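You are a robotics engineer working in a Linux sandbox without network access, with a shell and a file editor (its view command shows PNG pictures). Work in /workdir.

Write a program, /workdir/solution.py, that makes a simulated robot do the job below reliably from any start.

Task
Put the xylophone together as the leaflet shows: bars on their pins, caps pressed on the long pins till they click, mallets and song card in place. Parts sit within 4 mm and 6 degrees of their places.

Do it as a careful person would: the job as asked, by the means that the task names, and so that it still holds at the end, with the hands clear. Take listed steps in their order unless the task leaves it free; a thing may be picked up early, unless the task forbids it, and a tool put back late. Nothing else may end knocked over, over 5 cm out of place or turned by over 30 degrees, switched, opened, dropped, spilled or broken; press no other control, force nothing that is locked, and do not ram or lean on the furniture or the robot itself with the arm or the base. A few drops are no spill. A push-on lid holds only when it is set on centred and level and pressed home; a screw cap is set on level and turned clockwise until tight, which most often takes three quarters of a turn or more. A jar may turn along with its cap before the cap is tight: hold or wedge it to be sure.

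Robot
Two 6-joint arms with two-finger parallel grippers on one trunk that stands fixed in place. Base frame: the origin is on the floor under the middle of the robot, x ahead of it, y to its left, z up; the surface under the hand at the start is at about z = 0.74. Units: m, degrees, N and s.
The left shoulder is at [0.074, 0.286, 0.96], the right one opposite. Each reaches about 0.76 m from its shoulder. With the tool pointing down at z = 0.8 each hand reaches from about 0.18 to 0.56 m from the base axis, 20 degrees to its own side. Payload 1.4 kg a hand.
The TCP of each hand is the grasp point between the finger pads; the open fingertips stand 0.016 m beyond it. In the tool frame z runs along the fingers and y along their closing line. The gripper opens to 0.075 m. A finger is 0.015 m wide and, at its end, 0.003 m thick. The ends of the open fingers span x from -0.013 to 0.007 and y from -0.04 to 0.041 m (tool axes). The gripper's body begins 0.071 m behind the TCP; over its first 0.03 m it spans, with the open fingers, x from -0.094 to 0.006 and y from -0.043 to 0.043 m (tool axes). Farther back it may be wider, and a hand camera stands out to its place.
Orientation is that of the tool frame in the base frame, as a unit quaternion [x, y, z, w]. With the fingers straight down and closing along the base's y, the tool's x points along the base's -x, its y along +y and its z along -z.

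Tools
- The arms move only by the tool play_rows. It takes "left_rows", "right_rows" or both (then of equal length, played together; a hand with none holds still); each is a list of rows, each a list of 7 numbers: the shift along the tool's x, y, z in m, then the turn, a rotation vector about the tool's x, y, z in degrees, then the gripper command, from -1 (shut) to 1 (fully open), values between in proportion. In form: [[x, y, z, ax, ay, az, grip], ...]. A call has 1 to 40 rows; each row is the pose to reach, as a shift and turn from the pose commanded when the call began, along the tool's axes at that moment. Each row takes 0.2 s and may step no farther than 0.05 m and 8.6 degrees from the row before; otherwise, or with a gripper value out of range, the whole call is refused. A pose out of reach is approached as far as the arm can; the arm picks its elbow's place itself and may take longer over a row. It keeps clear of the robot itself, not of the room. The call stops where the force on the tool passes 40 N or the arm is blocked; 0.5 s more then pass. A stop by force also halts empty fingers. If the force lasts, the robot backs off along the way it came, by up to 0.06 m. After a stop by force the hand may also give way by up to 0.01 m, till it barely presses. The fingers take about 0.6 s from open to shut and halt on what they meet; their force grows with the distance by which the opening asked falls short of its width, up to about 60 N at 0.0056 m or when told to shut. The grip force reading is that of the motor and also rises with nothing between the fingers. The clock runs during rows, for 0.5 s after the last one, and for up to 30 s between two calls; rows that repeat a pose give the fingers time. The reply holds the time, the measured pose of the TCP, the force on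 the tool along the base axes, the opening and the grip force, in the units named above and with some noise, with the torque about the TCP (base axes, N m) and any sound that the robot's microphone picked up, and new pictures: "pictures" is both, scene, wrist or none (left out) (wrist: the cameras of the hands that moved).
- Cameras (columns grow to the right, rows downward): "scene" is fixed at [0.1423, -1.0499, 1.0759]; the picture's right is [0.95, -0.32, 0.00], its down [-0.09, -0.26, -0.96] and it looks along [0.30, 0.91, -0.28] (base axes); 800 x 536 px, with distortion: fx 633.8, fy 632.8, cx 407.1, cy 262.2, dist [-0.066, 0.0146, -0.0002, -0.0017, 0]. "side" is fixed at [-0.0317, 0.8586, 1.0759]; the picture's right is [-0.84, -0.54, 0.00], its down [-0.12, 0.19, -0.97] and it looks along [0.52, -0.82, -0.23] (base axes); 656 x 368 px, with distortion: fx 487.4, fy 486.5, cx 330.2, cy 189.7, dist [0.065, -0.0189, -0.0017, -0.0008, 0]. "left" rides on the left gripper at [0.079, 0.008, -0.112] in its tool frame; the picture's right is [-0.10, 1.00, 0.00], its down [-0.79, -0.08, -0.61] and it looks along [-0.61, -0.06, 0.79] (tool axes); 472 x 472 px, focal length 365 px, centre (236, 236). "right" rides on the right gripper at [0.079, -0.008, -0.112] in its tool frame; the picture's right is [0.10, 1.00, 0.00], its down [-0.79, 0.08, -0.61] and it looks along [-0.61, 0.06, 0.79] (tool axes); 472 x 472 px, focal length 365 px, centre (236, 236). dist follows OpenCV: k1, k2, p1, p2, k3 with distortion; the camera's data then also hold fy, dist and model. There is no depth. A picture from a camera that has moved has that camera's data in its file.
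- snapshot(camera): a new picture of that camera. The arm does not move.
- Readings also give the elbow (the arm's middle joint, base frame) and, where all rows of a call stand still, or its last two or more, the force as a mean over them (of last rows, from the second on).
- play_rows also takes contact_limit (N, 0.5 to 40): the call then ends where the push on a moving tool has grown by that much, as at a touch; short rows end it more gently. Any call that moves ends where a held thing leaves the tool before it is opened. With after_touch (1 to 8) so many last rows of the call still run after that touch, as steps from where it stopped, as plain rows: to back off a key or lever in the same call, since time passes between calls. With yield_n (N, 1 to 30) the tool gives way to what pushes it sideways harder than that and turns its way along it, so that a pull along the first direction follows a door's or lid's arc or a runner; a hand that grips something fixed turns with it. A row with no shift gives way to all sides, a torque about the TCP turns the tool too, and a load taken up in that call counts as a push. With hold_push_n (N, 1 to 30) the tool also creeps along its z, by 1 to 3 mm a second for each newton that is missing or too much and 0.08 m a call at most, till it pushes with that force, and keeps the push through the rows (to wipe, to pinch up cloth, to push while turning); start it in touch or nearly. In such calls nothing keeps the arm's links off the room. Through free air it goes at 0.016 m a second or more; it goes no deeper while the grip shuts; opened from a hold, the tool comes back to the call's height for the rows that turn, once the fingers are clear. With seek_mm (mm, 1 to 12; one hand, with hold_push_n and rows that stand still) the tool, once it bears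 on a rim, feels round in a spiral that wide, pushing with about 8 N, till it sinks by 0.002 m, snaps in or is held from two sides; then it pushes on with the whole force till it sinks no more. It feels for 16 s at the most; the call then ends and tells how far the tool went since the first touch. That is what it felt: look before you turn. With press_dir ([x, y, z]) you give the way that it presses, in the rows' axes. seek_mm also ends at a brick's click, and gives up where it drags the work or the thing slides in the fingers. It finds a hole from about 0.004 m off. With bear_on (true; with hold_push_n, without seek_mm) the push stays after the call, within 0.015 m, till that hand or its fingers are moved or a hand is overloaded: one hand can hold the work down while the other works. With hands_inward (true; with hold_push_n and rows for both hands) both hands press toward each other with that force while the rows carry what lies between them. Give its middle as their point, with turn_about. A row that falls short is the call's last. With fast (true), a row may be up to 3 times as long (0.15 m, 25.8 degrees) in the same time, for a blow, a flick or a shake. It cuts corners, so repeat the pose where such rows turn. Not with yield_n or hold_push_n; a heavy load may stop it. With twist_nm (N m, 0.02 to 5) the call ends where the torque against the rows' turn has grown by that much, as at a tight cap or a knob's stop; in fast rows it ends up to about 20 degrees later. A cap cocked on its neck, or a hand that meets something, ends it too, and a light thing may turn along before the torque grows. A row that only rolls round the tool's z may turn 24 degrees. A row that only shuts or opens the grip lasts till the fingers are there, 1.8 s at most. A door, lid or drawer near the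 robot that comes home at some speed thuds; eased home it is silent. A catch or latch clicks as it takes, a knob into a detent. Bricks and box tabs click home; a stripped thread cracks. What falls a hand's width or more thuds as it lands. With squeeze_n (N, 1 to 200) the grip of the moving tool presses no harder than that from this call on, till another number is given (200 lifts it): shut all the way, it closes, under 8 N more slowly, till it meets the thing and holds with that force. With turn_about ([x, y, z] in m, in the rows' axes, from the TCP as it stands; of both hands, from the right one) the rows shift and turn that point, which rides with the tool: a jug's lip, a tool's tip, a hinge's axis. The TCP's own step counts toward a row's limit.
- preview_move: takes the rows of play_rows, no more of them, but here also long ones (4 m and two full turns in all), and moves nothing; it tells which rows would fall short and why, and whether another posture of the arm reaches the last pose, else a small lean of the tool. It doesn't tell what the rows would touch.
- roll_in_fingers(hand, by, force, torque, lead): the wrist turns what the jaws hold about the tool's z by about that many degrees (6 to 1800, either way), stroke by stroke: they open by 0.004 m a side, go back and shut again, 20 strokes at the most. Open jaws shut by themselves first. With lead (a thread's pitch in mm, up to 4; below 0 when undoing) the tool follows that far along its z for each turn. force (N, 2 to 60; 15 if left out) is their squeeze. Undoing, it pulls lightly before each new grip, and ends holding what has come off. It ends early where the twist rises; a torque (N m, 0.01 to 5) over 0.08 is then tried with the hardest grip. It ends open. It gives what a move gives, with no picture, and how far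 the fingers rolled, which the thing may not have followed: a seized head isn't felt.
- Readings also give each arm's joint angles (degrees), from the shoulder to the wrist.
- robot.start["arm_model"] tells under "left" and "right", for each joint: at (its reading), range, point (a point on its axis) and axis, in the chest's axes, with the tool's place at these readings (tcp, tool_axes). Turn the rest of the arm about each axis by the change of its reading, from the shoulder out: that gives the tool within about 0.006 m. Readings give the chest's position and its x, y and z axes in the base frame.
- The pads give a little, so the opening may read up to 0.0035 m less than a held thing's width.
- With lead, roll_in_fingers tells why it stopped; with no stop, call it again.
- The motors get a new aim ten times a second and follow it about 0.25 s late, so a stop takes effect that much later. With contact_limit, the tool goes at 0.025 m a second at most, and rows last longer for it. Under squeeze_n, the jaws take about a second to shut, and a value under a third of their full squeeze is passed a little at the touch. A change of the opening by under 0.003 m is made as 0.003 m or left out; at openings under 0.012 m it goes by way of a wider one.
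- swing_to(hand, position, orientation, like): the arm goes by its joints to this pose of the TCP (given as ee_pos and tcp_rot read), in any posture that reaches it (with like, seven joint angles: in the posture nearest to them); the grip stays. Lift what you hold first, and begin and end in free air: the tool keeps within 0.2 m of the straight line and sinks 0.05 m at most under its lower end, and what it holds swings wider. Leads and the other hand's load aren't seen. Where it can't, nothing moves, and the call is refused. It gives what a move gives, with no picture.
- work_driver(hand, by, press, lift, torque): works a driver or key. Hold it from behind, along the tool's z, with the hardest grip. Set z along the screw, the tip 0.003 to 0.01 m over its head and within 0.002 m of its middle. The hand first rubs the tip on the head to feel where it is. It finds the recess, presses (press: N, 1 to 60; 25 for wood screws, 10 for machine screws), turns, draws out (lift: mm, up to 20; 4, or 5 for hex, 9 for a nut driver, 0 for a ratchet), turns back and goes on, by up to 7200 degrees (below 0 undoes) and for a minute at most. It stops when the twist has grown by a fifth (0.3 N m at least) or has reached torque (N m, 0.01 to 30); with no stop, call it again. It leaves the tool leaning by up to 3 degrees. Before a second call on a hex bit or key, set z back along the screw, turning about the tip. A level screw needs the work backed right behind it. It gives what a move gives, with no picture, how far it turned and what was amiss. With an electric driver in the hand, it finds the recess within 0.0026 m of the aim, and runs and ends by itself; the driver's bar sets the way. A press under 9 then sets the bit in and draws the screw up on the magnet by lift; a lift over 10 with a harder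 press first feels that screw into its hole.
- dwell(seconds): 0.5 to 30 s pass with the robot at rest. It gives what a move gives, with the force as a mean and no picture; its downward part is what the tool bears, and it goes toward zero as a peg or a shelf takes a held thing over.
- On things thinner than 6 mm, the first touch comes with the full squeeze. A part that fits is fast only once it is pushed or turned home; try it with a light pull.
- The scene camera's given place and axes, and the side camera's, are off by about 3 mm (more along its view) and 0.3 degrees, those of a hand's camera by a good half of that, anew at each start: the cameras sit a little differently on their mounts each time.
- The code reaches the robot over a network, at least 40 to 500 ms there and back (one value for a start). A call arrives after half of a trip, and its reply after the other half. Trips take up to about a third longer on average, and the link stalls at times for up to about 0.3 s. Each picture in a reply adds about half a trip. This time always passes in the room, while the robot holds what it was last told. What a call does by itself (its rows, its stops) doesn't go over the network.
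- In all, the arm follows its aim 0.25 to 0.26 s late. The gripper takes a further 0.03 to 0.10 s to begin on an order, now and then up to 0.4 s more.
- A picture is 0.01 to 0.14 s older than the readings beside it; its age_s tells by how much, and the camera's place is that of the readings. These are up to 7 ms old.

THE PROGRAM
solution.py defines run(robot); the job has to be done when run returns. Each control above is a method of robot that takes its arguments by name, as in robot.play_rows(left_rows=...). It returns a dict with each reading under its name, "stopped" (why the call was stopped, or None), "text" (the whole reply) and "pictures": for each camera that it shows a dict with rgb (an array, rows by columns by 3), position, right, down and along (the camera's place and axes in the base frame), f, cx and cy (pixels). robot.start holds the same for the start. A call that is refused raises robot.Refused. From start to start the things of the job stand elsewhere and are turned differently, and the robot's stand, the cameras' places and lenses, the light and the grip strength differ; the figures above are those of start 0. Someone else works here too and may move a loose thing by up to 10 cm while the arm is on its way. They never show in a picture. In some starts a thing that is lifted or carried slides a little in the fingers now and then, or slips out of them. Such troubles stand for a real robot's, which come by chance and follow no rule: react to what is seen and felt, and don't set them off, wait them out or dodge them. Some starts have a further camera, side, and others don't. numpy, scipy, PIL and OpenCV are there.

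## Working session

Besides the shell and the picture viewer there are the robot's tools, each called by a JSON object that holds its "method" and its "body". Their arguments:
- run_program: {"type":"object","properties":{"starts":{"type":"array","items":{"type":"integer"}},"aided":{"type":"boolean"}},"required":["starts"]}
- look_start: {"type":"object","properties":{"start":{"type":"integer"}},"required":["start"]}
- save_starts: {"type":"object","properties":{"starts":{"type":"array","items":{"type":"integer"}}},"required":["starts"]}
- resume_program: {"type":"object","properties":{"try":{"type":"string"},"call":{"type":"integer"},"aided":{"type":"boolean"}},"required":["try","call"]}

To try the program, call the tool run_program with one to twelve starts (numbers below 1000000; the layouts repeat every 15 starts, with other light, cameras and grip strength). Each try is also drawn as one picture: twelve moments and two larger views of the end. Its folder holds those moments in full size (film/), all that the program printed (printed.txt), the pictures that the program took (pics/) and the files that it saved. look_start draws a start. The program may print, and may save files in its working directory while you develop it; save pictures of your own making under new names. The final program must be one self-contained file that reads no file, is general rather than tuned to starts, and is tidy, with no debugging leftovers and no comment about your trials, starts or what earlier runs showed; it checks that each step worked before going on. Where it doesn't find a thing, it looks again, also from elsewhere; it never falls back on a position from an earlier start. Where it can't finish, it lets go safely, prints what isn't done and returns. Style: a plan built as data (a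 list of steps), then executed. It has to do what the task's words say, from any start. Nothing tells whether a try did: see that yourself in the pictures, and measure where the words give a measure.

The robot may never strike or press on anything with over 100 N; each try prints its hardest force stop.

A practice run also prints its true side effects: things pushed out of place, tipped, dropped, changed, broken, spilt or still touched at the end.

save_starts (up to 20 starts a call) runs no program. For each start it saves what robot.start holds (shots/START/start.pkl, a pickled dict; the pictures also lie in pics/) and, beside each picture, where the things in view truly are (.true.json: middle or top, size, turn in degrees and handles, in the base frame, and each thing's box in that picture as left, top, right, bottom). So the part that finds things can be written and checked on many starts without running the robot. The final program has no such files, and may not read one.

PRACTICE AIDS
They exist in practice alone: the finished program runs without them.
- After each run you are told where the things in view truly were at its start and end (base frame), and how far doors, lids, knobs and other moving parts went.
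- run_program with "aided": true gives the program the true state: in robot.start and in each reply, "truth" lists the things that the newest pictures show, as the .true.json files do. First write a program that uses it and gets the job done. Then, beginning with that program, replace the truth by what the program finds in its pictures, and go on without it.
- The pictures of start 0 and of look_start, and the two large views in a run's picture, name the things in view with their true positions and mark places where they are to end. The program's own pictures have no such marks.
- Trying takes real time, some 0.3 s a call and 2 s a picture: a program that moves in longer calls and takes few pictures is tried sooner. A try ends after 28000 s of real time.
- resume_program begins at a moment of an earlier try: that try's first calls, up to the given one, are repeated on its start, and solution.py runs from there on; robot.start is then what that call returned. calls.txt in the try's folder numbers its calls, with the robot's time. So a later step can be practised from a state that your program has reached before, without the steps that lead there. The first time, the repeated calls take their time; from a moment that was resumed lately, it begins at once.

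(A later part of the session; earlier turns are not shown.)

```bash
cd /workdir/dev; cat c_vision.py
```

```text
# ----------------------------------------------------------------------------- pictures

# Material: lowest and highest hue in degrees, and least saturation, with the table balanced to grey.
MATERIALS = {"red": (-8, 9, 0.42), "orange": (15, 30, 0.67), "yellow": (41, 63, 0.53), "green": (86, 120, 0.28),
             "teal": (163, 187, 0.27), "blue": (202, 229, 0.3), "purple": (252, 294, 0.22), "pink": (-42, -8, 0.19),
             "felt": (-12, 12, 0.3), "wood": (28, 62, 0.2), "warm": (14, 64, 0.24)}


def ramp(x, low, high):
    return np.clip((x - low) / (high - low), 0, 1)


def hue_and_saturation(rgb):
    hsv = cv2.cvtColor(rgb, cv2.COLOR_RGB2HSV)
    return (hsv[..., 0] + 50) % 360 - 50, hsv[..., 1] * hsv[..., 2] / (hsv[..., 2] + 3)


def likeness(hue, saturation, material):
    low, high, least = MATERIALS[material]
    return ramp(np.minimum(hue - low, high - hue), -2, 2) * ramp(saturation, least - 0.04, least + 0.04)


def finger_hulls(opening):
    """Convex point sets, in the tool frame, that cover the fingers and the gripper's body."""
    hulls = []
    for s in (-1, 1):
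        tip, middle, top = ([(x, s * (opening / 2 + y), z) for x in (back, 0.006) for y in (0, thick)]
                            for back, thick, z in ((-0.006, 0.003, 0.016), (-0.029, 0.008, -0.008), (-0.08, 0.029, -0.06)))
        hulls += [tip + middle, middle + top]
    return hulls + [[(x, y, z) for x in (-0.094, 0.007) for y in (-0.05, 0.05) for z in (-0.062, -0.11)]]


class Look:
    """One picture of a hand camera, with the joint angles that it was taken at."""

    def __init__(self, arm, picture, opening):
        self.arm, self.raw = arm, np.asarray(picture["rgb"])
        self.f, self.centre = picture["f"], np.array([picture["cx"], picture["cy"]]) - 0.3
        self.size = np.array(self.raw.shape[1::-1])
        axes = Rot.from_matrix(np.array([picture[k] for k in ("right", "down", "along")]).T).as_matrix()
        self.q = inverse(arm.hand, pose(axes, picture["position"]) @ inv(MOUNT[arm.hand]))
        self.slack = arm.slack
        self.gripper = np.zeros(self.raw.shape[:2], np.uint8)
        for hull in finger_hulls(opening):
            self.paint(self.gripper, apply(inv(MOUNT[arm.hand]), hull))
        self.gripper[int(self.centre[1] + 0.42 * self.f):] = 1
        self.gripper = cv2.dilate(self.gripper, np.ones((13, 13), np.uint8))
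        self.camera = arm.camera(self.q, self.slack)

    @property
    def rgb(self):
        return self.raw * self.arm.balance

    def pixels(self, X):
        return X[..., :2] / np.maximum(X[..., 2:], 0.01) * self.f + self.centre

    def project(self, points):
        return self.pixels(apply(inv(self.camera), points))

    def on_plane(self, uv, z):
        rays = np.c_[(np.asarray(uv, float) - self.centre) / self.f, np.ones(len(uv))] @ self.camera[:3, :3].T
        return self.camera[:3, 3] + rays * (z - self.camera[2, 3]) / np.minimum(rays[:, 2:], -0.02)

    def paint(self, mask, X):
        if X[:, 2].max() > 0.02:
            cv2.fillConvexPoly(mask, cv2.convexHull(np.round(self.pixels(X)).astype(np.int32)), 1)

    def covered(self, things):
        """The pixels that the gripper or these things hide."""
        if not things:
            return self.gripper
        mask = np.zeros_like(self.gripper)
        for thing in things:
            for box in thing.boxes:
                self.paint(mask, apply(inv(self.camera) @ thing.T, box.corners))
        return cv2.dilate(mask, np.ones((7, 7), np.uint8)) | self.gripper

    def clear(self, uv, mask, border=4):
        ok = (uv.min(-1) > border) & ((self.size - uv).min(-1) > border + 1)
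        ok[ok] = mask[np.round(uv[ok][:, 1]).astype(int), np.round(uv[ok][:, 0]).astype(int)] == 0
        return ok

    def table_pixels(self):
        uv = np.stack(np.meshgrid(*[np.arange(8, n - 8, 8) for n in self.size]), -1).reshape(-1, 2)
        where, rgb = self.on_plane(uv, TABLE), self.raw[uv[:, 1], uv[:, 0]] + 1.0
        return rgb[self.clear(uv, self.gripper) & (np.abs(where[:, :2] - (0.44, 0.1)) < (0.24, 0.55)).all(1)
                   & (np.ptp(rgb, axis=1) < 0.25 * rgb.max(1))]

    def table_level(self):
        rgb = self.table_pixels()
        return np.median(rgb) if len(rgb) > 20 else 140.0

    def sample(self, uv):
        uv = uv.astype(np.float32)
        return cv2.remap(self.raw, uv[..., 0], uv[..., 1], cv2.INTER_LINEAR,
                         borderMode=cv2.BORDER_REPLICATE) * self.arm.balance


def find_edges(look, uv, normal, reach, material, mask):
    """How far along each normal the material ends, in pixels; NaN where it shows no clean edge."""
    steps = np.arange(-reach - 3, reach + 4)
    line = uv[:, None] + steps[:, None] * normal[:, None]
    along = normal[:, None, ::-1] * (1, -1)
    colour = (look.sample(line) + look.sample(line + along) + look.sample(line - along)) / 3
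    hue, saturation = hue_and_saturation(colour)
    if material == "white":
        level = np.log(colour.min(-1) + 10)
        score = np.minimum(4 * (level[:, 1:-5] - level[:, 5:-1]), 1) * (saturation[:, 1:-5] < 0.22)
        score += 0.5 * (level[:, 2:-4] - level[:, 4:-2]) * (score > 0)
    else:
        like = likeness(hue, saturation, material)
        score = (like[:, :-6] + like[:, 1:-5] + like[:, 2:-4] - like[:, 4:-2] - like[:, 5:-1] - like[:, 6:]) / 3
    free = look.clear(line, mask, 1)
    score = score * (free[:, :-6] & free[:, 6:])
    best = np.argmax(score - 0.25 * np.abs(steps[3:-3]) / reach, 1)
    rows = np.arange(len(uv))
    window = colour[rows[:, None], best[:, None] + np.arange(7)]
    inside, outside = window[:, :2].mean(1), window[:, -2:].mean(1)
    if material == "white":
        slope = np.maximum(-np.diff(window.min(-1), axis=1), 0) ** 2
        offset = slope @ np.arange(-2.5, 3) / (slope.sum(1) + 1e-6)
    else:
        apart = inside - unit(outside) * (inside * unit(outside)).sum(1, keepdims=True)
        share = (window * apart[:, None]).sum(-1) / ((apart * apart).sum(1)[:, None] + 1e-6)
        offset = np.clip(share[:, 1:-1], 0, 1).sum(1) - 2.5
    return np.where(score[rows, best] > 0.55, steps[3:-3][best] + offset, np.nan)


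def contrast(look, uv, normal):
    """How much the colour changes across these pixels."""
    a, b = (np.log(look.sample(uv + side * normal) + 15) for side in (-0.75, 0.75))
    return norm(a - b)


def find_contrast(look, uv, normal, reach):
    """How far along each normal the nearest strong edge of any kind lies; NaN where there is none."""
    steps = np.arange(-reach - 0.5, reach + 1, 0.5)
    strength = contrast(look, uv[:, None] + steps[:, None] * normal[:, None], normal[:, None])
    best = 1 + np.argmax((strength * (1 - 0.5 * (steps / reach) ** 2))[:, 1:-1], 1)
    before, peak, after = (strength[np.arange(len(uv)), best + k] for k in (-1, 0, 1))
    offset = steps[best] + 0.25 * (before - after) / (before - 2 * peak + after - 1e-9)
    return np.where((peak > 0.1) & (peak >= np.maximum(before, after)), offset, np.nan)


def hidden(points, eye, boxes):
    """Which points lie behind one of the boxes, given as pose and half size, as seen from the eye."""
    T, half = np.array([inv(T) for T, _ in boxes]), np.array([half for _, half in boxes])[:, None]
    start = np.einsum("bij,nj->bni", T[:, :3, :3], points) + T[:, None, :3, 3]
    way = (T[:, :3, :3] @ eye + T[:, :3, 3])[:, None] - start + 1e-12
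    first, last = np.sort([(-half - start) / way, (half - start) / way], 0)
    return (np.maximum(first.max(-1), 0) < np.minimum(last.min(-1), 1)).any(0)


class Fit:
    """A thing as one picture shows it: its pose in the camera, how sure that is, and how much of it was seen."""

    def __init__(self, look, thing, in_camera, information, seen, expected):
        self.look, self.thing, self.in_camera, self.information = look, thing, in_camera, information
        self.seen, self.share = seen, seen / max(expected, 1)
        self.T = look.camera @ in_camera


def project_outline(look, outline, Z):
    """The points of an outline that lie before the camera, their pixels and their outward normals there."""
    points, run, out = outline(inv(Z)[:3, 3])
    uv = look.pixels(apply(Z, points))
    normal = unit(look.pixels(apply(Z, points + 1e-4 * run)) - uv)[:, ::-1] * (1, -1)
    normal *= np.where(((look.pixels(apply(Z, points + 1e-4 * out)) - uv) * normal).sum(1, keepdims=True) < 0, -1, 1)
    depth = apply(Z, points)[:, 2]
    ok = (depth > 0.04) & (depth < (1.0 if outline.material else 0.26))
    return points[ok], uv[ok], normal[ok]


def match_outline(look, thing, outline, Z, reach, others, mask):
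    """Rows of a model point, the pixel where it is found or NaN, the normal, and whether that went by colour."""
    points, uv, normal = project_outline(look, outline, Z)
    ok = look.clear(uv + 3 * normal, mask) & look.clear(uv - 3 * normal, mask)
    if outline.material is None:
        ok = look.clear(uv, look.gripper) | (thing.kind == "cap")
        boxes = [(box.T, box.half - 0.0006) for box in thing.boxes if thing.kind == "frame"]
        boxes += [(inv(look.camera @ Z) @ other.T @ box.T, box.half + 0.001) for other in others for box in other.boxes]
        if boxes and ok.any():
            ok[ok] = ~hidden(points[ok], inv(Z)[:3, 3], boxes)
    if not ok.any():
        return np.zeros((0, 8))
    points, uv, normal = points[ok], uv[ok], normal[ok]
    offset = (find_edges(look, uv, normal, reach, outline.material, mask) if outline.material
              else find_contrast(look, uv, normal, reach))
    return np.c_[points, uv + offset[:, None] * normal, normal, np.full(len(uv), outline.material is not None)]


def fit_thing(look, thing, T, spread, reaches=(10, 5, 3), others=(), by_colour=True):
    """Moves the pose T until the thing's edges lie on the picture's. The others may hide parts of it.

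    spread is the covariance of T, or its six standard deviations, in the thing's own axes.
    """
    prior = np.linalg.inv(spread if np.ndim(spread) == 2 else np.diag(np.square(spread)))
    mask = look.covered(others)
    Z = start = inv(look.camera) @ T
    swell = 0.0
    if not by_colour:
        Z, reaches = best_shift(look, thing, Z, reaches[0]), (3, 2)
    for reach in reaches:
        outlines = thing.outlines * by_colour + thing.details * (reach <= 4)
        expected = np.concatenate([match_outline(look, thing, o, Z, reach, others, mask) for o in outlines])
        matches = expected[np.isfinite(expected[:, 3])]
        if len(matches) < 8:
            return None
        points, target, normal, coloured = matches[:, :3], matches[:, 3:5], matches[:, 5:7], matches[:, 7]
        for scale in np.geomspace(max(reach / 2, 1.0), max(reach / 8, 0.7), 5):
            X = apply(Z, points)
            miss = ((look.pixels(X) - target) * normal).sum(1) + swell * coloured
            slope = np.c_[normal, -(normal * X[:, :2]).sum(1) / X[:, 2]] * look.f / X[:, 2:] @ Z[:3, :3]
            J = np.c_[slope, np.cross(points, slope), coloured]
            weight = 1 / (1 + (miss / scale) ** 2) ** 2
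            H = J.T @ (J * weight[:, None]) + np.diag([0] * 6 + [8.0])
            gradient = J.T @ (weight * miss) + np.r_[prior @ vector6(inv(start) @ Z), 8.0 * swell]
            move = -np.linalg.solve(H + np.pad(prior, (0, 1)), gradient)
            Z, swell = Z @ step6(move[:6]), swell + move[6]
    information = H[:6, :6] - np.outer(H[:6, 6], H[6, :6]) / H[6, 6]
    fit = Fit(look, thing, Z, information, int((np.abs(miss[coloured == by_colour]) < 1.3).sum()),
              (expected[:, 7] == by_colour).sum())
    fit.debug = (points, target, normal, coloured, miss, swell)
    return fit


def best_shift(look, thing, Z, radius):
    """The pose Z, shifted across the view by up to so many pixels, at which the thing's details meet most edges."""
    _, uv, normal = (np.concatenate(part) for part in zip(*[project_outline(look, o, Z) for o in thing.details]))
    if not len(uv):
        return Z
    shifts = np.stack(np.meshgrid(*[np.arange(-radius, radius + 1.0)] * 2), -1).reshape(-1, 2)
    score = np.minimum(contrast(look, uv + shifts[:, None], normal[None]), 0.2).mean(1) - 0.0005 * norm(shifts)
    return shifted(Z, np.r_[shifts[score.argmax()] * Z[2, 3] / look.f, 0])


# ----------------------------------------------------------------------------- the table from above

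CELL, GRID_ORIGIN, GRID_SHAPE = 0.003, np.array([0.15, -0.75]), (550, 250)
CELLS = GRID_ORIGIN + CELL * np.stack(np.meshgrid(np.arange(GRID_SHAPE[1]), np.arange(GRID_SHAPE[0])), -1)


def from_above(look, height):
    """A picture laid onto a level plane: the cells that it covers, their colours, and how well it sees each."""
    first = np.maximum(((look.camera[1::-1, 3] - GRID_ORIGIN[::-1] - 0.6) / CELL).astype(int), 0)
    region = np.s_[first[0]:first[0] + int(1.2 / CELL), first[1]:]
    C = inv(look.camera)
    X = CELLS[region].astype(np.float32) @ C[:3, :2].T.astype(np.float32) + np.float32(apply(C, UP * (TABLE + height)))
    uv, distance = look.pixels(X), norm(X)
    seen = look.clear(uv, look.gripper, 2) & (X[..., 2] > 0.03) & (distance < 0.65)
    return region, look.sample(uv), seen * (look.camera[2, 3] - TABLE - height) / distance ** 4


class TopView:
    """What several pictures show on a level plane."""

    def __init__(self, looks, height):
        rows, numbers = [], np.arange(np.prod(GRID_SHAPE)).reshape(GRID_SHAPE)
        for look in looks:
            region, rgb, weight = from_above(look, height)
            seen = weight > 0
            rows.append([numbers[region][seen], weight[seen], rgb.min(-1)[seen] / look.table_level()]
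                        + [part[seen] for part in hue_and_saturation(rgb)])
        self.cells, self.weight, self.white, self.hue, self.saturation = map(np.concatenate, zip(*rows))

    def average(self, like):
        """From -1 for no to 1 for yes, for each cell; 0 where no picture saw it."""
        total, weight = (np.bincount(self.cells, w, np.prod(GRID_SHAPE)) for w in (self.weight * (2 * like - 1), self.weight))
        return np.float32(total / (weight + 0.2)).reshape(GRID_SHAPE)

    def of(self, *materials):
        return self.average(np.max([ramp(self.white, 1.2, 1.4) if m == "white" else likeness(self.hue, self.saturation, m)
                                    for m in materials], 0))


def footprint(thing, grow=0.0, T=None):
    """The cells under a thing."""
    mask = np.zeros(GRID_SHAPE, np.uint8)
    for box in thing.boxes:
        corners = apply(thing.T if T is None else T, Box(box.T[:3, 3], box.half + grow, yaw_of(box.T)).corners)
        cv2.fillConvexPoly(mask, cv2.convexHull(np.round((corners[:, :2] - GRID_ORIGIN) / CELL).astype(np.int32)), 1)
    return mask > 0


def search_shape(layers, angles, allowed=None, count=1):
    """Best level poses for a pattern. Each layer is an evidence map, a box in the pattern, a rim and a weight."""
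    radius = int(max(norm(box.corners[:, :2]).max() + rim for _, box, rim, _ in layers) / CELL) + 1
    grid = CELL * np.stack(np.meshgrid(np.arange(-radius, radius + 1), np.arange(-radius, radius + 1), [0]), -1)[:, :, 0]
    best, best_angle = np.full(GRID_SHAPE, -9.0), np.zeros(GRID_SHAPE)
    for angle in angles:
        score = 0
        for layer, box, rim, weight in layers:
            local = (grid @ rz(angle) - box.T[:3, 3]) @ box.T[:3, :3]
            outside = (np.abs(local[..., :2]) - box.half[:2]).max(-1)
            inner, band = ramp(outside, CELL / 2, -CELL / 2), 1.0 * ((outside > CELL / 2) & (outside < rim))
            kernel = inner / inner.sum() - band / max(band.sum(), 1)
            score = score + weight / 2 * cv2.filter2D(layer, -1, kernel, borderType=cv2.BORDER_CONSTANT)
        best_angle[score > best] = angle
        best = np.maximum(best, score)
    if allowed is not None:
        best[~allowed] = -9
    found = []
    for _ in range(count):
        cell = np.unravel_index(best.argmax(), GRID_SHAPE)
        found.append((best[cell], flat(*CELLS[cell], best_angle[cell])))
        best[norm(CELLS - CELLS[cell]) < 0.02] = -9
    return found


def cap_evidence(looks, height=0.012):
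    """For each cell, how much brighter a white disc there is than most of what lies around it."""
    total, weights = np.zeros(GRID_SHAPE), np.full(GRID_SHAPE, 0.2)
    around = np.round(ring(0.014, 0, 8)[:, :2] / CELL).astype(int)
    for look in looks:
        region, rgb, weight = from_above(look, height)
        rgb = cv2.blur(rgb, (3, 3))
        white = rgb.min(-1)
        rim = np.sort([np.roll(white, tuple(d), (0, 1)) for d in around], 0)[-3]
        weight = weight * cv2.erode((weight > 0).astype(np.uint8), np.ones((5, 5), np.uint8))
        brighter = white / np.maximum(rim, 0.8 * look.table_level()) - 1
        total[region] += weight * np.clip(brighter, 0, 0.4) * (hue_and_saturation(rgb)[1] < 0.15)
        weights[region] += weight
    return total / weights


# ----------------------------------------------------------------------------- calibration

# What an arm's readings leave out: joint offsets, its foot's pose, its camera's pose, sag per N m, and backlash.
ERROR_MEAN = np.r_[np.zeros(8), -0.003, np.radians([0, -0.85, 0]), np.zeros(6),
                   np.radians([0, 0.08, 0, 0.3, 0, 0]), np.radians([-0.09, -0.07, -0.02, -0.06, -0.19, -0.13])]
ERROR_SPREAD = np.r_[np.radians([0.5, 1, 1.5, 3, 2, 3]), 0.011, 0.004, 0.005, np.radians([0.3, 0.4, 0.1]),
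                     [0.002] * 3, np.radians([0.2] * 3), np.radians([0.01, 0.08, 0.2, 0.6, 0.6, 0.5]),
                     np.radians([0.05] * 6)]
VIEW_NOISE = np.diag(np.r_[[0.0004] * 3, np.radians([0.1] * 3)] ** 2)
LEVEL_MOVES = np.eye(6)[:, [0, 1, 5]]


class ArmModel:
    """Tells where an arm's tool and camera truly are for given readings. slack is each joint's last way, -1 to 1."""

    def __init__(self, hand):
        self.hand, self.errors = hand, ERROR_MEAN.copy()
        self.slack, self.balance = np.zeros(6), np.ones(3, np.float32)

    def foot(self):
        return pose(p=PAN_AXIS[self.hand]) @ step6(self.errors[6:12]) @ pose(p=-PAN_AXIS[self.hand])

    def bend(self, q, slack):
        e = self.errors
        return np.degrees(e[:6] + e[18:24] * gravity_torque(self.hand, q) + e[24:] * slack)

    def tool(self, q, slack=0.0):
        return self.foot() @ forward(self.hand, q + self.bend(q, slack))

    def camera(self, q, slack=0.0):
        return self.tool(q, slack) @ self.mount()

    def mount(self):
        return MOUNT[self.hand] @ step6(self.errors[12:18])

    def camera_slopes(self, q, slack):
        """How the camera moves with each of the errors, as twists in the base frame."""
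        _, points, axes = chain(self.hand, q + self.bend(q, slack))
        joints = adjoint(self.foot()) @ np.r_[np.cross(points, axes).T, axes.T]
        return np.c_[joints, adjoint(pose(p=PAN_AXIS[self.hand])), adjoint(self.camera(q, slack)),
                     joints * gravity_torque(self.hand, q), joints * slack]

    def angles(self, T, slack=0.0):
        """The readings at which the tool truly has the pose T."""
        bent = q = inverse(self.hand, inv(self.foot()) @ T)
        for _ in range(2):
            q = bent - self.bend(q, slack)
        return q


def fit_weight(fit):
    """A fit's information once the unsteadiness of the arm is allowed for."""
    A = adjoint(inv(fit.in_camera))
    return np.linalg.solve(np.eye(6) + fit.information @ A @ VIEW_NOISE @ A.T, fit.information)


def calibrate(arms, fits):
    """Adjusts the arms' errors, and the poses of the things lying flat on the table, to agree with all fits."""
    things = list({fit.thing.name: fit.thing for fit in fits}.values())
    n = len(ERROR_SPREAD)
    size = n * len(arms) + 3 * len(things)
    weights = [fit_weight(fit) for fit in fits]
    for scale in (3000.0, 1000.0, 300.0, 100.0, 30.0, 30.0):
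        prior = np.r_[np.tile(ERROR_SPREAD ** -2, len(arms)), np.ones(3 * len(things))]
        H = np.diag(prior)
        gradient = prior * np.r_[np.concatenate([a.errors - ERROR_MEAN for a in arms]), np.zeros(3 * len(things))]
        views = {v: (v.arm.camera(v.q, v.slack), v.arm.camera_slopes(v.q, v.slack)) for v in {f.look for f in fits}}
        for fit, weight in zip(fits, weights):
            camera, slopes = views[fit.look]
            miss = vector6(inv(camera @ fit.in_camera) @ fit.thing.T)
            J = np.zeros((6, size))
            J[:, n * arms.index(fit.look.arm):][:, :n] = -adjoint(inv(fit.thing.T)) @ slopes
            J[:, n * len(arms) + 3 * things.index(fit.thing):][:, :3] = LEVEL_MOVES
            fit.miss = miss @ weight @ miss
            weight = weight / (1 + fit.miss / scale)
            H += J.T @ weight @ J
            gradient += J.T @ weight @ miss
        move = -np.linalg.solve(H, gradient)
        for k, arm in enumerate(arms):
            arm.errors = arm.errors + move[n * k:][:n]
        for k, thing in enumerate(things):
            thing.T = thing.T @ step6(LEVEL_MOVES @ move[n * len(arms) + 3 * k:][:3])


def balance_colours(arm, looks):
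    """Finds the gains that make the table grey in this arm's camera."""
    rgb = np.concatenate([look.table_pixels() for look in looks if look.arm is arm])
    arm.balance = np.float32(1 / np.median(rgb / rgb.mean(1, keepdims=True), 0))


def first_bar_fits(look, bars):
    """Fits of the bars that lie wholly in a picture, needing only a rough idea of where the camera is."""
    hue, saturation = hue_and_saturation(cv2.GaussianBlur(look.rgb, (0, 0), 1.0))
    edge = cv2.dilate(np.pad(look.gripper[3:-3, 3:-3], 3, constant_values=1), np.ones((3, 3), np.uint8)) > 0
    fits = []
    for bar in bars:
        blobs = (likeness(hue, saturation, COLOURS[bar.index]) > 0.5).astype(np.uint8)
        count, labels, stats, _ = cv2.connectedComponentsWithStats(blobs)
        for k in range(1, count):
            if stats[k, cv2.CC_STAT_AREA] < 400 or edge[labels == k].any():
                continue
            points = look.on_plane(np.argwhere(labels == k)[:, ::-1], TABLE + BAR_HEIGHT / 2)
            (x, y), (a, b), angle = cv2.minAreaRect(points[:, :2].astype(np.float32))
            if 0.65 < max(a, b) / bar_length(bar.index) < 1.5 and min(a, b) < 0.06 and 0.1 < x < 0.95:
                T = flat(x, y, angle + 90 * (b > a))
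                fit = fit_thing(look, bar, T, [0.04] * 3 + [0.08] * 3, (20, 10, 5, 3))
                if fit and fit.share > 0.75 and abs(fit.T[2, 3] - TABLE) < 0.05:
                    fits.append(fit)
    return fits
```

```bash
cd /workdir/dev; cat d_scene.py e_arm.py
```

```text
# ----------------------------------------------------------------------------- finding the things

ON_TABLE = np.array([0.01, 0.01, 0.0003, 0.002, 0.002, 0.1])
RESTING = {"mallet": np.array([0.01, 0.01, 0.008, 0.001, 0.12, 0.1]),
           "cap": np.array([0.005, 0.005, 0.0005, 0.002, 0.002, 0.001]),
           "card": np.array([0.002, 0.0006, 0.0005, 0.035, 0.002, 0.01])}


def refine(thing, T, looks, others=(), reaches=(12, 6, 3)):
    """The pose near T that suits all pictures best, and the fits that agree with it."""
    spread, start, fits = RESTING.get(thing.kind, ON_TABLE), T, []
    looks = [look for look in looks if norm(look.camera[:3, 3] - T[:3, 3]) < 0.58]
    loose = np.hypot(spread, [0.001] * 3 + [0.003] * 3)
    for first in range(2):
        fits = [fit_thing(look, thing, T, loose, reaches[first:], others) for look in looks]
        fits = [fit for fit in fits if fit and fit.share > 0.4 and fit.seen >= 10]
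        for scale in (1000.0, 100.0, 20.0):
            H = np.diag(spread ** -2)
            gradient = H @ vector6(inv(start) @ T)
            for fit in fits:
                miss, weight = vector6(inv(fit.T) @ T), fit_weight(fit)
                fit.miss = miss @ weight @ miss
                weight = weight / (1 + fit.miss / scale)
                H, gradient = H + weight, gradient + weight @ miss
            T = T @ step6(-np.linalg.solve(H, gradient))
    return T, [fit for fit in fits if fit.miss < 60]


class Scene:
    """All that stands on the table."""

    def __init__(self):
        self.frame, self.card = make_frame(), make_card()
        self.stand, self.rack, self.leaflet = make_stand(), make_rack(), make_leaflet()
        self.bars = [make_bar(i) for i in range(8)]
        self.caps = [make_cap(i) for i in range(8)]
        self.mallets = [make_mallet(i) for i in range(2)]
        self.parts = [*self.bars, *self.caps, *self.mallets, self.card]
        self.things = [self.frame, *self.bars, *self.mallets, self.stand, self.card, self.rack, self.leaflet, *self.caps]

    def known(self, *left_out):
        return [thing for thing in self.things if thing.T is not None and thing not in left_out]

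    def move_frame(self, T):
        self.frame.T = T
        for thing in self.parts:
            if thing.seat is not None:
                thing.T = T @ thing.seat

    def taken(self, things, grow=0.0):
        return np.any([np.zeros(GRID_SHAPE, bool)] + [footprint(t, grow) for t in things if t.T is not None], 0)

    def in_front(self, thing):
        """The things that may hide this one."""
        if thing.kind == "frame":
            return [t for t in self.known(thing) if t.seat is not None or t.kind == "mallet"]
        return [t for t in self.known(thing) if t.kind == "card" or (t.kind == "mallet" and thing.kind == "bar")]

    def guesses(self, thing, looks, tops):
        """Likely poses of a thing with their scores, from its pattern as seen from above. tops caches the views."""
        def seen(height, *materials):
            if height not in tops:
                tops[height] = TopView(looks, height)
            return tops[height].of(*materials)

        solid = [t for t in self.known(thing) if t.kind in ("frame", "fixture")]
        allowed = ~self.taken(solid)
        if thing is self.frame:
            rails = [(seen(FELT_TOP, "felt"), box, 0.02, 0.25) for box in thing.boxes[1:3]]
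            return search_shape([(seen(0.011, "warm", "felt"), thing.boxes[0], 0.015, 0.5)] + rails, range(0, 360, 4))
        if thing.kind == "bar":
            layer = seen(0.008, COLOURS[thing.index])
            layer[~allowed | self.taken(self.mallets)] = 0
            return search_shape([(layer, thing.boxes[0], 0.012, 1.0)], range(0, 180, 6), allowed, 2)
        if thing.kind == "mallet":
            ball, handle = seen(0.014, "red"), seen(0.014, "wood")
            others = self.taken([m for m in self.mallets if m is not thing], 0.003)
            handle[~allowed | others], ball[~allowed | others] = -0.5, -1
            found = search_shape([(ball, Box((0, 0, 0), [0.008] * 3), 0.014, 0.5), (handle, thing.boxes[1], 0.012, 0.5)],
                                 range(0, 360, 4), allowed, 2)
            return [(score, shifted(T, UP * 0.013)) for score, T in found]
        if thing.kind == "cap":
            if "caps" not in tops:
                tops["caps"] = cv2.GaussianBlur(cap_evidence(looks), (0, 0), 0.8)
            layer = tops["caps"] * ~self.taken(solid + [c for c in self.caps if c is not thing], 0.005)
            layer *= (norm(CELLS - (0.1, 0.1)) < 0.85) & (CELLS[..., 0] > 0.19)
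            cell = np.unravel_index(layer.argmax(), GRID_SHAPE)
            return [(3 * layer[cell], flat(*CELLS[cell]))]
        if thing is self.card:
            return [(1.0, shifted(self.stand.T, UP * 0.006))] if self.stand.T is not None else []
        if thing is self.leaflet:
            layer = seen(0.0, "white")
            foot = [(layer, Box((0.01, 0, 0), (0.01, 0.21, 1)), 0, 1.0), (layer, Box((-0.012, 0, 0), (0.01, 0.21, 1)), 0, -0.7)]
            ends = [(layer, Box((0.006, y, 0), (0.006, 0.012, 1)), 0, -0.15) for y in (-0.23, 0.23)]
            return search_shape(foot + ends, range(-12, 13, 2), (CELLS[..., 0] > 0.55) & (CELLS[..., 0] < 0.84))
        layer = seen(0.008, "warm")
        layer[self.taken(self.known(thing), 0.004)] = -0.5
        allowed &= norm(CELLS - (0.3, 0.1)) < 0.7
        return search_shape([(layer, thing.boxes[0], 0.015, 1.0)], range(0, 180, 4), allowed, 2)

    def locate(self, thing, looks, tops=None):
        """Looks for a thing anywhere in these pictures. Sets its pose and tells whether it was found."""
        best = None
        for score, T in self.guesses(thing, looks, {} if tops is None else tops):
            if score < 0.25:
                continue
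            if not thing.outlines:
                best = (score, T)
                break
            if thing is self.frame:
                self.move_frame(T)
            T, fits = refine(thing, T, looks, self.in_front(thing))
            support = score * sum(fit.seen * fit.share for fit in fits)
            if fits and (best is None or support > best[0]):
                best = (support, T)
        thing.score = best and (round(float(score), 2), round(best[0]))
        thing.T = best and best[1]
        if best and thing is self.frame:
            self.move_frame(thing.T)
        return best is not None

    def calibrate_roughly(self, arms, looks):
        """A first calibration, on the bars that single pictures show whole."""
        fits = []
        for bar in self.bars[1:]:
            own = [fit for look in looks for fit in first_bar_fits(look, [bar])]
            if own:
                places = np.array([fit.T[:2, 3] for fit in own])
                middle = own[np.argmin(norm(places[:, None] - places).sum(1))].T
                bar.T = flat(*middle[:2, 3], yaw_of(middle))
                for fit in own:
                    if abs(wrap(yaw_of(fit.T) - yaw_of(middle))) > 90:
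                        half_turn = pose(rz(180))
                        fit.in_camera = fit.in_camera @ half_turn
                        fit.information = adjoint(half_turn) @ fit.information @ adjoint(half_turn)
                fits += [fit for fit in own if norm(fit.T[:2, 3] - middle[:2, 3]) < 0.1]
        self.adjust(arms, looks, fits)

    def calibrate_finely(self, arms, looks):
        """Calibrates on all that the pictures show of the frame and the bars."""
        for reaches, size in (((14, 7, 4), 0.01), ((5, 3), 0.004)):
            fits = [fit_thing(look, thing, thing.T, [size] * 3 + [3 * size] * 3, reaches, self.in_front(thing))
                    for look in looks for thing in [self.frame] + self.bars
                    if thing.T is not None and norm(thing.T[:3, 3] - look.camera[:3, 3]) < 0.55]
            self.adjust(arms, looks, [fit for fit in fits if fit and fit.share > 0.5 and fit.seen > 20])

    def adjust(self, arms, looks, fits):
        self.fits = fits
        calibrate(arms, fits)
        for look in looks:
            look.camera = look.arm.camera(look.q, look.slack)

    def sketch(self, arms, looks):
        """Calibrates the arms roughly and finds about where the frame and the bars are."""
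        for arm in arms:
            balance_colours(arm, looks)
        self.calibrate_roughly(arms, looks)
        tops = {}
        for thing in [self.frame] + self.bars:
            score, T = self.guesses(thing, looks, tops)[0]
            thing.T = T if score > 0.25 else None

    def complete(self, arms, looks):
        """Calibrates the arms finely and finds all things."""
        self.calibrate_finely(arms, looks)
        tops = {}
        for thing in [self.leaflet, *self.mallets, *self.bars, self.rack, self.stand, self.card, *self.caps]:
            self.locate(thing, looks, tops)

# ----------------------------------------------------------------------------- moving an arm

FRICTION = np.array([0.38, 0.34, 0.7, 0.8, 0.7, 0.7])
DROOP = np.array([0.0, 0.15, 0.15, 0.0, 0.0, 0.0])
RUN_UP = np.array([0.7, 0.8, 1.0, 1.3, 1.0, 1.0])
SHOULDER = np.eye(6)[1]
FINE_JOINTS = [0, 1, 3, 5]


class Setback(Exception):
    """A step did not go as planned."""


class Arm(ArmModel):
    """One arm. q is what its joints read, aim is what they were last told; it has the thing held at the pose hold."""

    def __init__(self, robot, hand):
        super().__init__(hand)
        self.robot, self.grip, self.held, self.hold = robot, 1.0, None, None
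        self.q = self.aim = np.delete(robot.start[hand + "_joint angles"], 2)
        self.in_step = False
        self.read(robot.start)

    def read(self, reply):
        q = np.delete(reply[self.hand + "_joint angles"], 2)
        J = np.radians(jacobian(self.hand, q)[:3])
        q = q + J.T @ np.linalg.solve(J @ J.T + 6e-6 * np.eye(3), reply[self.hand + "_ee_pos"] - forward(self.hand, q)[:3, 3])
        self.slack, self.q = np.clip(self.slack + (q - self.q) / 0.5, -1, 1), q
        self.reply, self.opening = reply, reply[self.hand + "_opening"]

    @property
    def T(self):
        return self.tool(self.q, self.slack)

    def look(self):
        return Look(self, self.robot.snapshot(camera=self.hand)["pictures"][self.hand], self.opening)

    def swing(self, q):
        """Goes to these joint angles whatever the aim was, which also makes the aim known."""
        T = forward(self.hand, q)
        self.read(self.robot.swing_to(hand=self.hand, position=T[:3, 3].tolist(), like=np.insert(q, 2, 0).tolist(),
                                      orientation=Rot.from_matrix(T[:3, :3]).as_quat().tolist()))
        self.aim, self.in_step = q, not self.reply["stopped"]

    def rows_between(self, a, b):
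        move = jacobian(self.hand, (a + b) / 2) @ np.radians(b - a)
        return max(norm(move[:3]) / 0.036, np.degrees(norm(move[3:])) / 7, np.abs(b - a).max() / 7)

    def play(self, path, **options):
        """Takes the aim through these joint angles, in a row each or more. Gives what was heard meanwhile."""
        aims, heard = [self.aim], ""
        for q in path:
            aims += list(np.linspace(aims[-1], q, int(self.rows_between(aims[-1], q)) + 2)[1:])
        for first in range(1, len(aims), 22):
            origin, part = inv(forward(self.hand, self.aim)), aims[first:first + 22]
            moves = [vector6(origin @ forward(self.hand, q)) for q in part]
            rows = [[*move[:3].tolist(), *np.degrees(move[3:]).tolist(), self.grip] for move in moves]
            self.read(self.robot.play_rows(**{self.hand + "_rows": rows}, **options))
            self.aim, heard = part[-1], heard + str(self.reply.get("heard") or "")
            if self.reply["stopped"]:
                self.aim, self.in_step = self.q, False
                raise Setback(f"the {self.hand} arm was stopped: {self.reply['stopped']}")
        return heard

    def aim_for(self, q, way=0.0, force=(0, 0, 0), torque=(0, 0, 0)):
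        """The aim at which the joints, coming this way, rest at q while the tool pushes with this force."""
        friction = FRICTION + 0.1 * SHOULDER * np.abs(gravity_torque(self.hand, q))
        load = jacobian(self.hand, q).T @ np.r_[force, torque]
        return q + friction * np.clip(way, -1, 1) - DROOP + np.degrees(load / STIFFNESS)

    def follow(self, corners):
        """Goes through these joint angles at an even pace, easing in and out."""
        corners = np.array([self.q, *corners])
        marks = np.r_[0, np.cumsum([self.rows_between(a, b) + 1e-6 for a, b in zip(corners, corners[1:])])]
        pace = np.r_[0.5, np.ones(int(marks[-1] / 0.85)), 0.5, 0.2]
        points = np.array([np.interp(np.r_[0, np.cumsum(pace)] / pace.sum() * marks[-1], marks, c) for c in corners.T]).T
        ways = np.diff(points, axis=0) / pace[:, None] / 0.3
        self.play([self.aim_for(q, way) for q, way in zip(points[1:], ways)])

    def glide(self, T, force=(0, 0, 0), torque=(0, 0, 0), step=0.008, rest=1):
        """Moves the tool straight to the pose T."""
        start, goal = self.T, self.angles(T, self.slack)
        if not margin(goal) > 0:
            raise Setback(f"the {self.hand} arm cannot reach there")
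        move = vector6(inv(start) @ T)
        shares = np.linspace(0, 1, int(max(norm(move[:3]) / step, norm(move[3:]) / 0.05)) + 2)
        points = [self.angles(start @ step6(move * s), self.slack) for s in shares]
        aims = [self.aim_for(q, (goal - self.q) / 0.4, force, torque) for q in points if margin(q) > 0]
        return self.play(aims + aims[-1:] * rest)

    def grips(self, thing):
        return 0.5 * WIDTH[thing.kind] - 0.0005 < self.opening < WIDTH[thing.kind] + 0.004

    def rise(self, height):
        self.glide(self.raised(self.T, height), step=0.012, rest=0)

    def raised(self, T, height, pull=0.0):
        """The pose T lifted, and drawn toward the shoulder as far as it takes to be in reach."""
        inward = unit((PAN_AXIS[self.hand] - T[:3, 3]) * (1, 1, 0))
        for extra in np.arange(0, 0.2, 0.005):
            lifted = shifted(T, UP * height + inward * (pull + extra))
            if self.angles(lifted)[2] > min(40, self.angles(T)[2]):
                break
        return lifted

    def set_grip(self, opening, **options):
        """Opens or shuts the fingers while the joints stay at ease."""
        self.grip = float(np.clip(opening / 0.0375 - 1, -1, 1))
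        self.play([self.aim_for(self.q)] * 4, **options)

    def landing(self, T, point):
        """What the fine joints lack for the tool to head as in T, with this point of it where T has it.

        Also gives by how much the point would miss, sideways, and the heading, if only the shoulder went on.
        """
        now = self.T
        J = np.radians(jacobian(self.hand, self.q + self.bend(self.q, self.slack)))
        J = np.r_[J[:3] + np.cross(J[3:].T, now[:3, :3] @ point).T, J[5:]][:, FINE_JOINTS]
        miss = np.r_[apply(T, point) - apply(now, point), rotvec(T[:3, :3] @ now[:3, :3].T)[2]]
        lack = np.zeros(6)
        lack[FINE_JOINTS] = np.linalg.solve(J, miss)
        miss = miss - J[:, 1] * miss[2] / J[2, 1]
        return lack, norm(miss[:2]), abs(np.degrees(miss[3])), np.abs(lack[FINE_JOINTS]) * norm(J[:2].T)

    def poise(self, T, point, tolerance, turn_tolerance=2.0, gap=0.7):
        """Trims the joints till lowering the shoulder, by about gap degrees, will land the tool's point as in T.

        The joints stick and slip, so each trim takes a run-up, and is tried till it comes out close enough.
        """
        bias = np.zeros(6)
        for attempt in range(14):
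            lack, miss, turn, shares = self.landing(T, point)
            if miss < tolerance * (1 + 0.05 * attempt) and turn < turn_tolerance and lack[1] > 0.25:
                break
            lack[1] -= gap
            moving = np.zeros(6, bool)
            moving[FINE_JOINTS] = (shares[0] > 0.6 * tolerance, abs(lack[1]) > gap - 0.25,
                                   shares[2] > 0.6 * tolerance, turn > 0.7 * turn_tolerance)
            moving[3] |= not moving.any()
            goal = self.q + lack * moving
            back = np.minimum(goal - RUN_UP * moving, self.q)
            end = self.aim_for(goal + bias * moving, 1.0 * moving)
            self.play([self.aim_for(back, -1.0 * (back < self.q))] * 2 + [self.aim_for(back, 1.0 * moving), end, end])
            bias += 0.4 * np.clip(goal - self.q, -0.6, 0.6) * moving
        if attempt > 3: note('poise', attempt, round(miss * 1e3, 2), round(turn, 2), lack.round(2))
        return self.landing(T, point)[1] < 2 * tolerance

    def lower(self, degrees, force=0.0):
        """Turns the shoulder alone, which takes the tool down; what it meets there gets about this force."""
        load = np.degrees(-force * jacobian(self.hand, self.q)[2, 1] / STIFFNESS[1])
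        first, last = (self.aim_for(self.q + SHOULDER * d, SHOULDER) for d in (0, degrees + load))
        self.play([*np.linspace(first, last, int((degrees + load) / 0.4) + 2), last])
```

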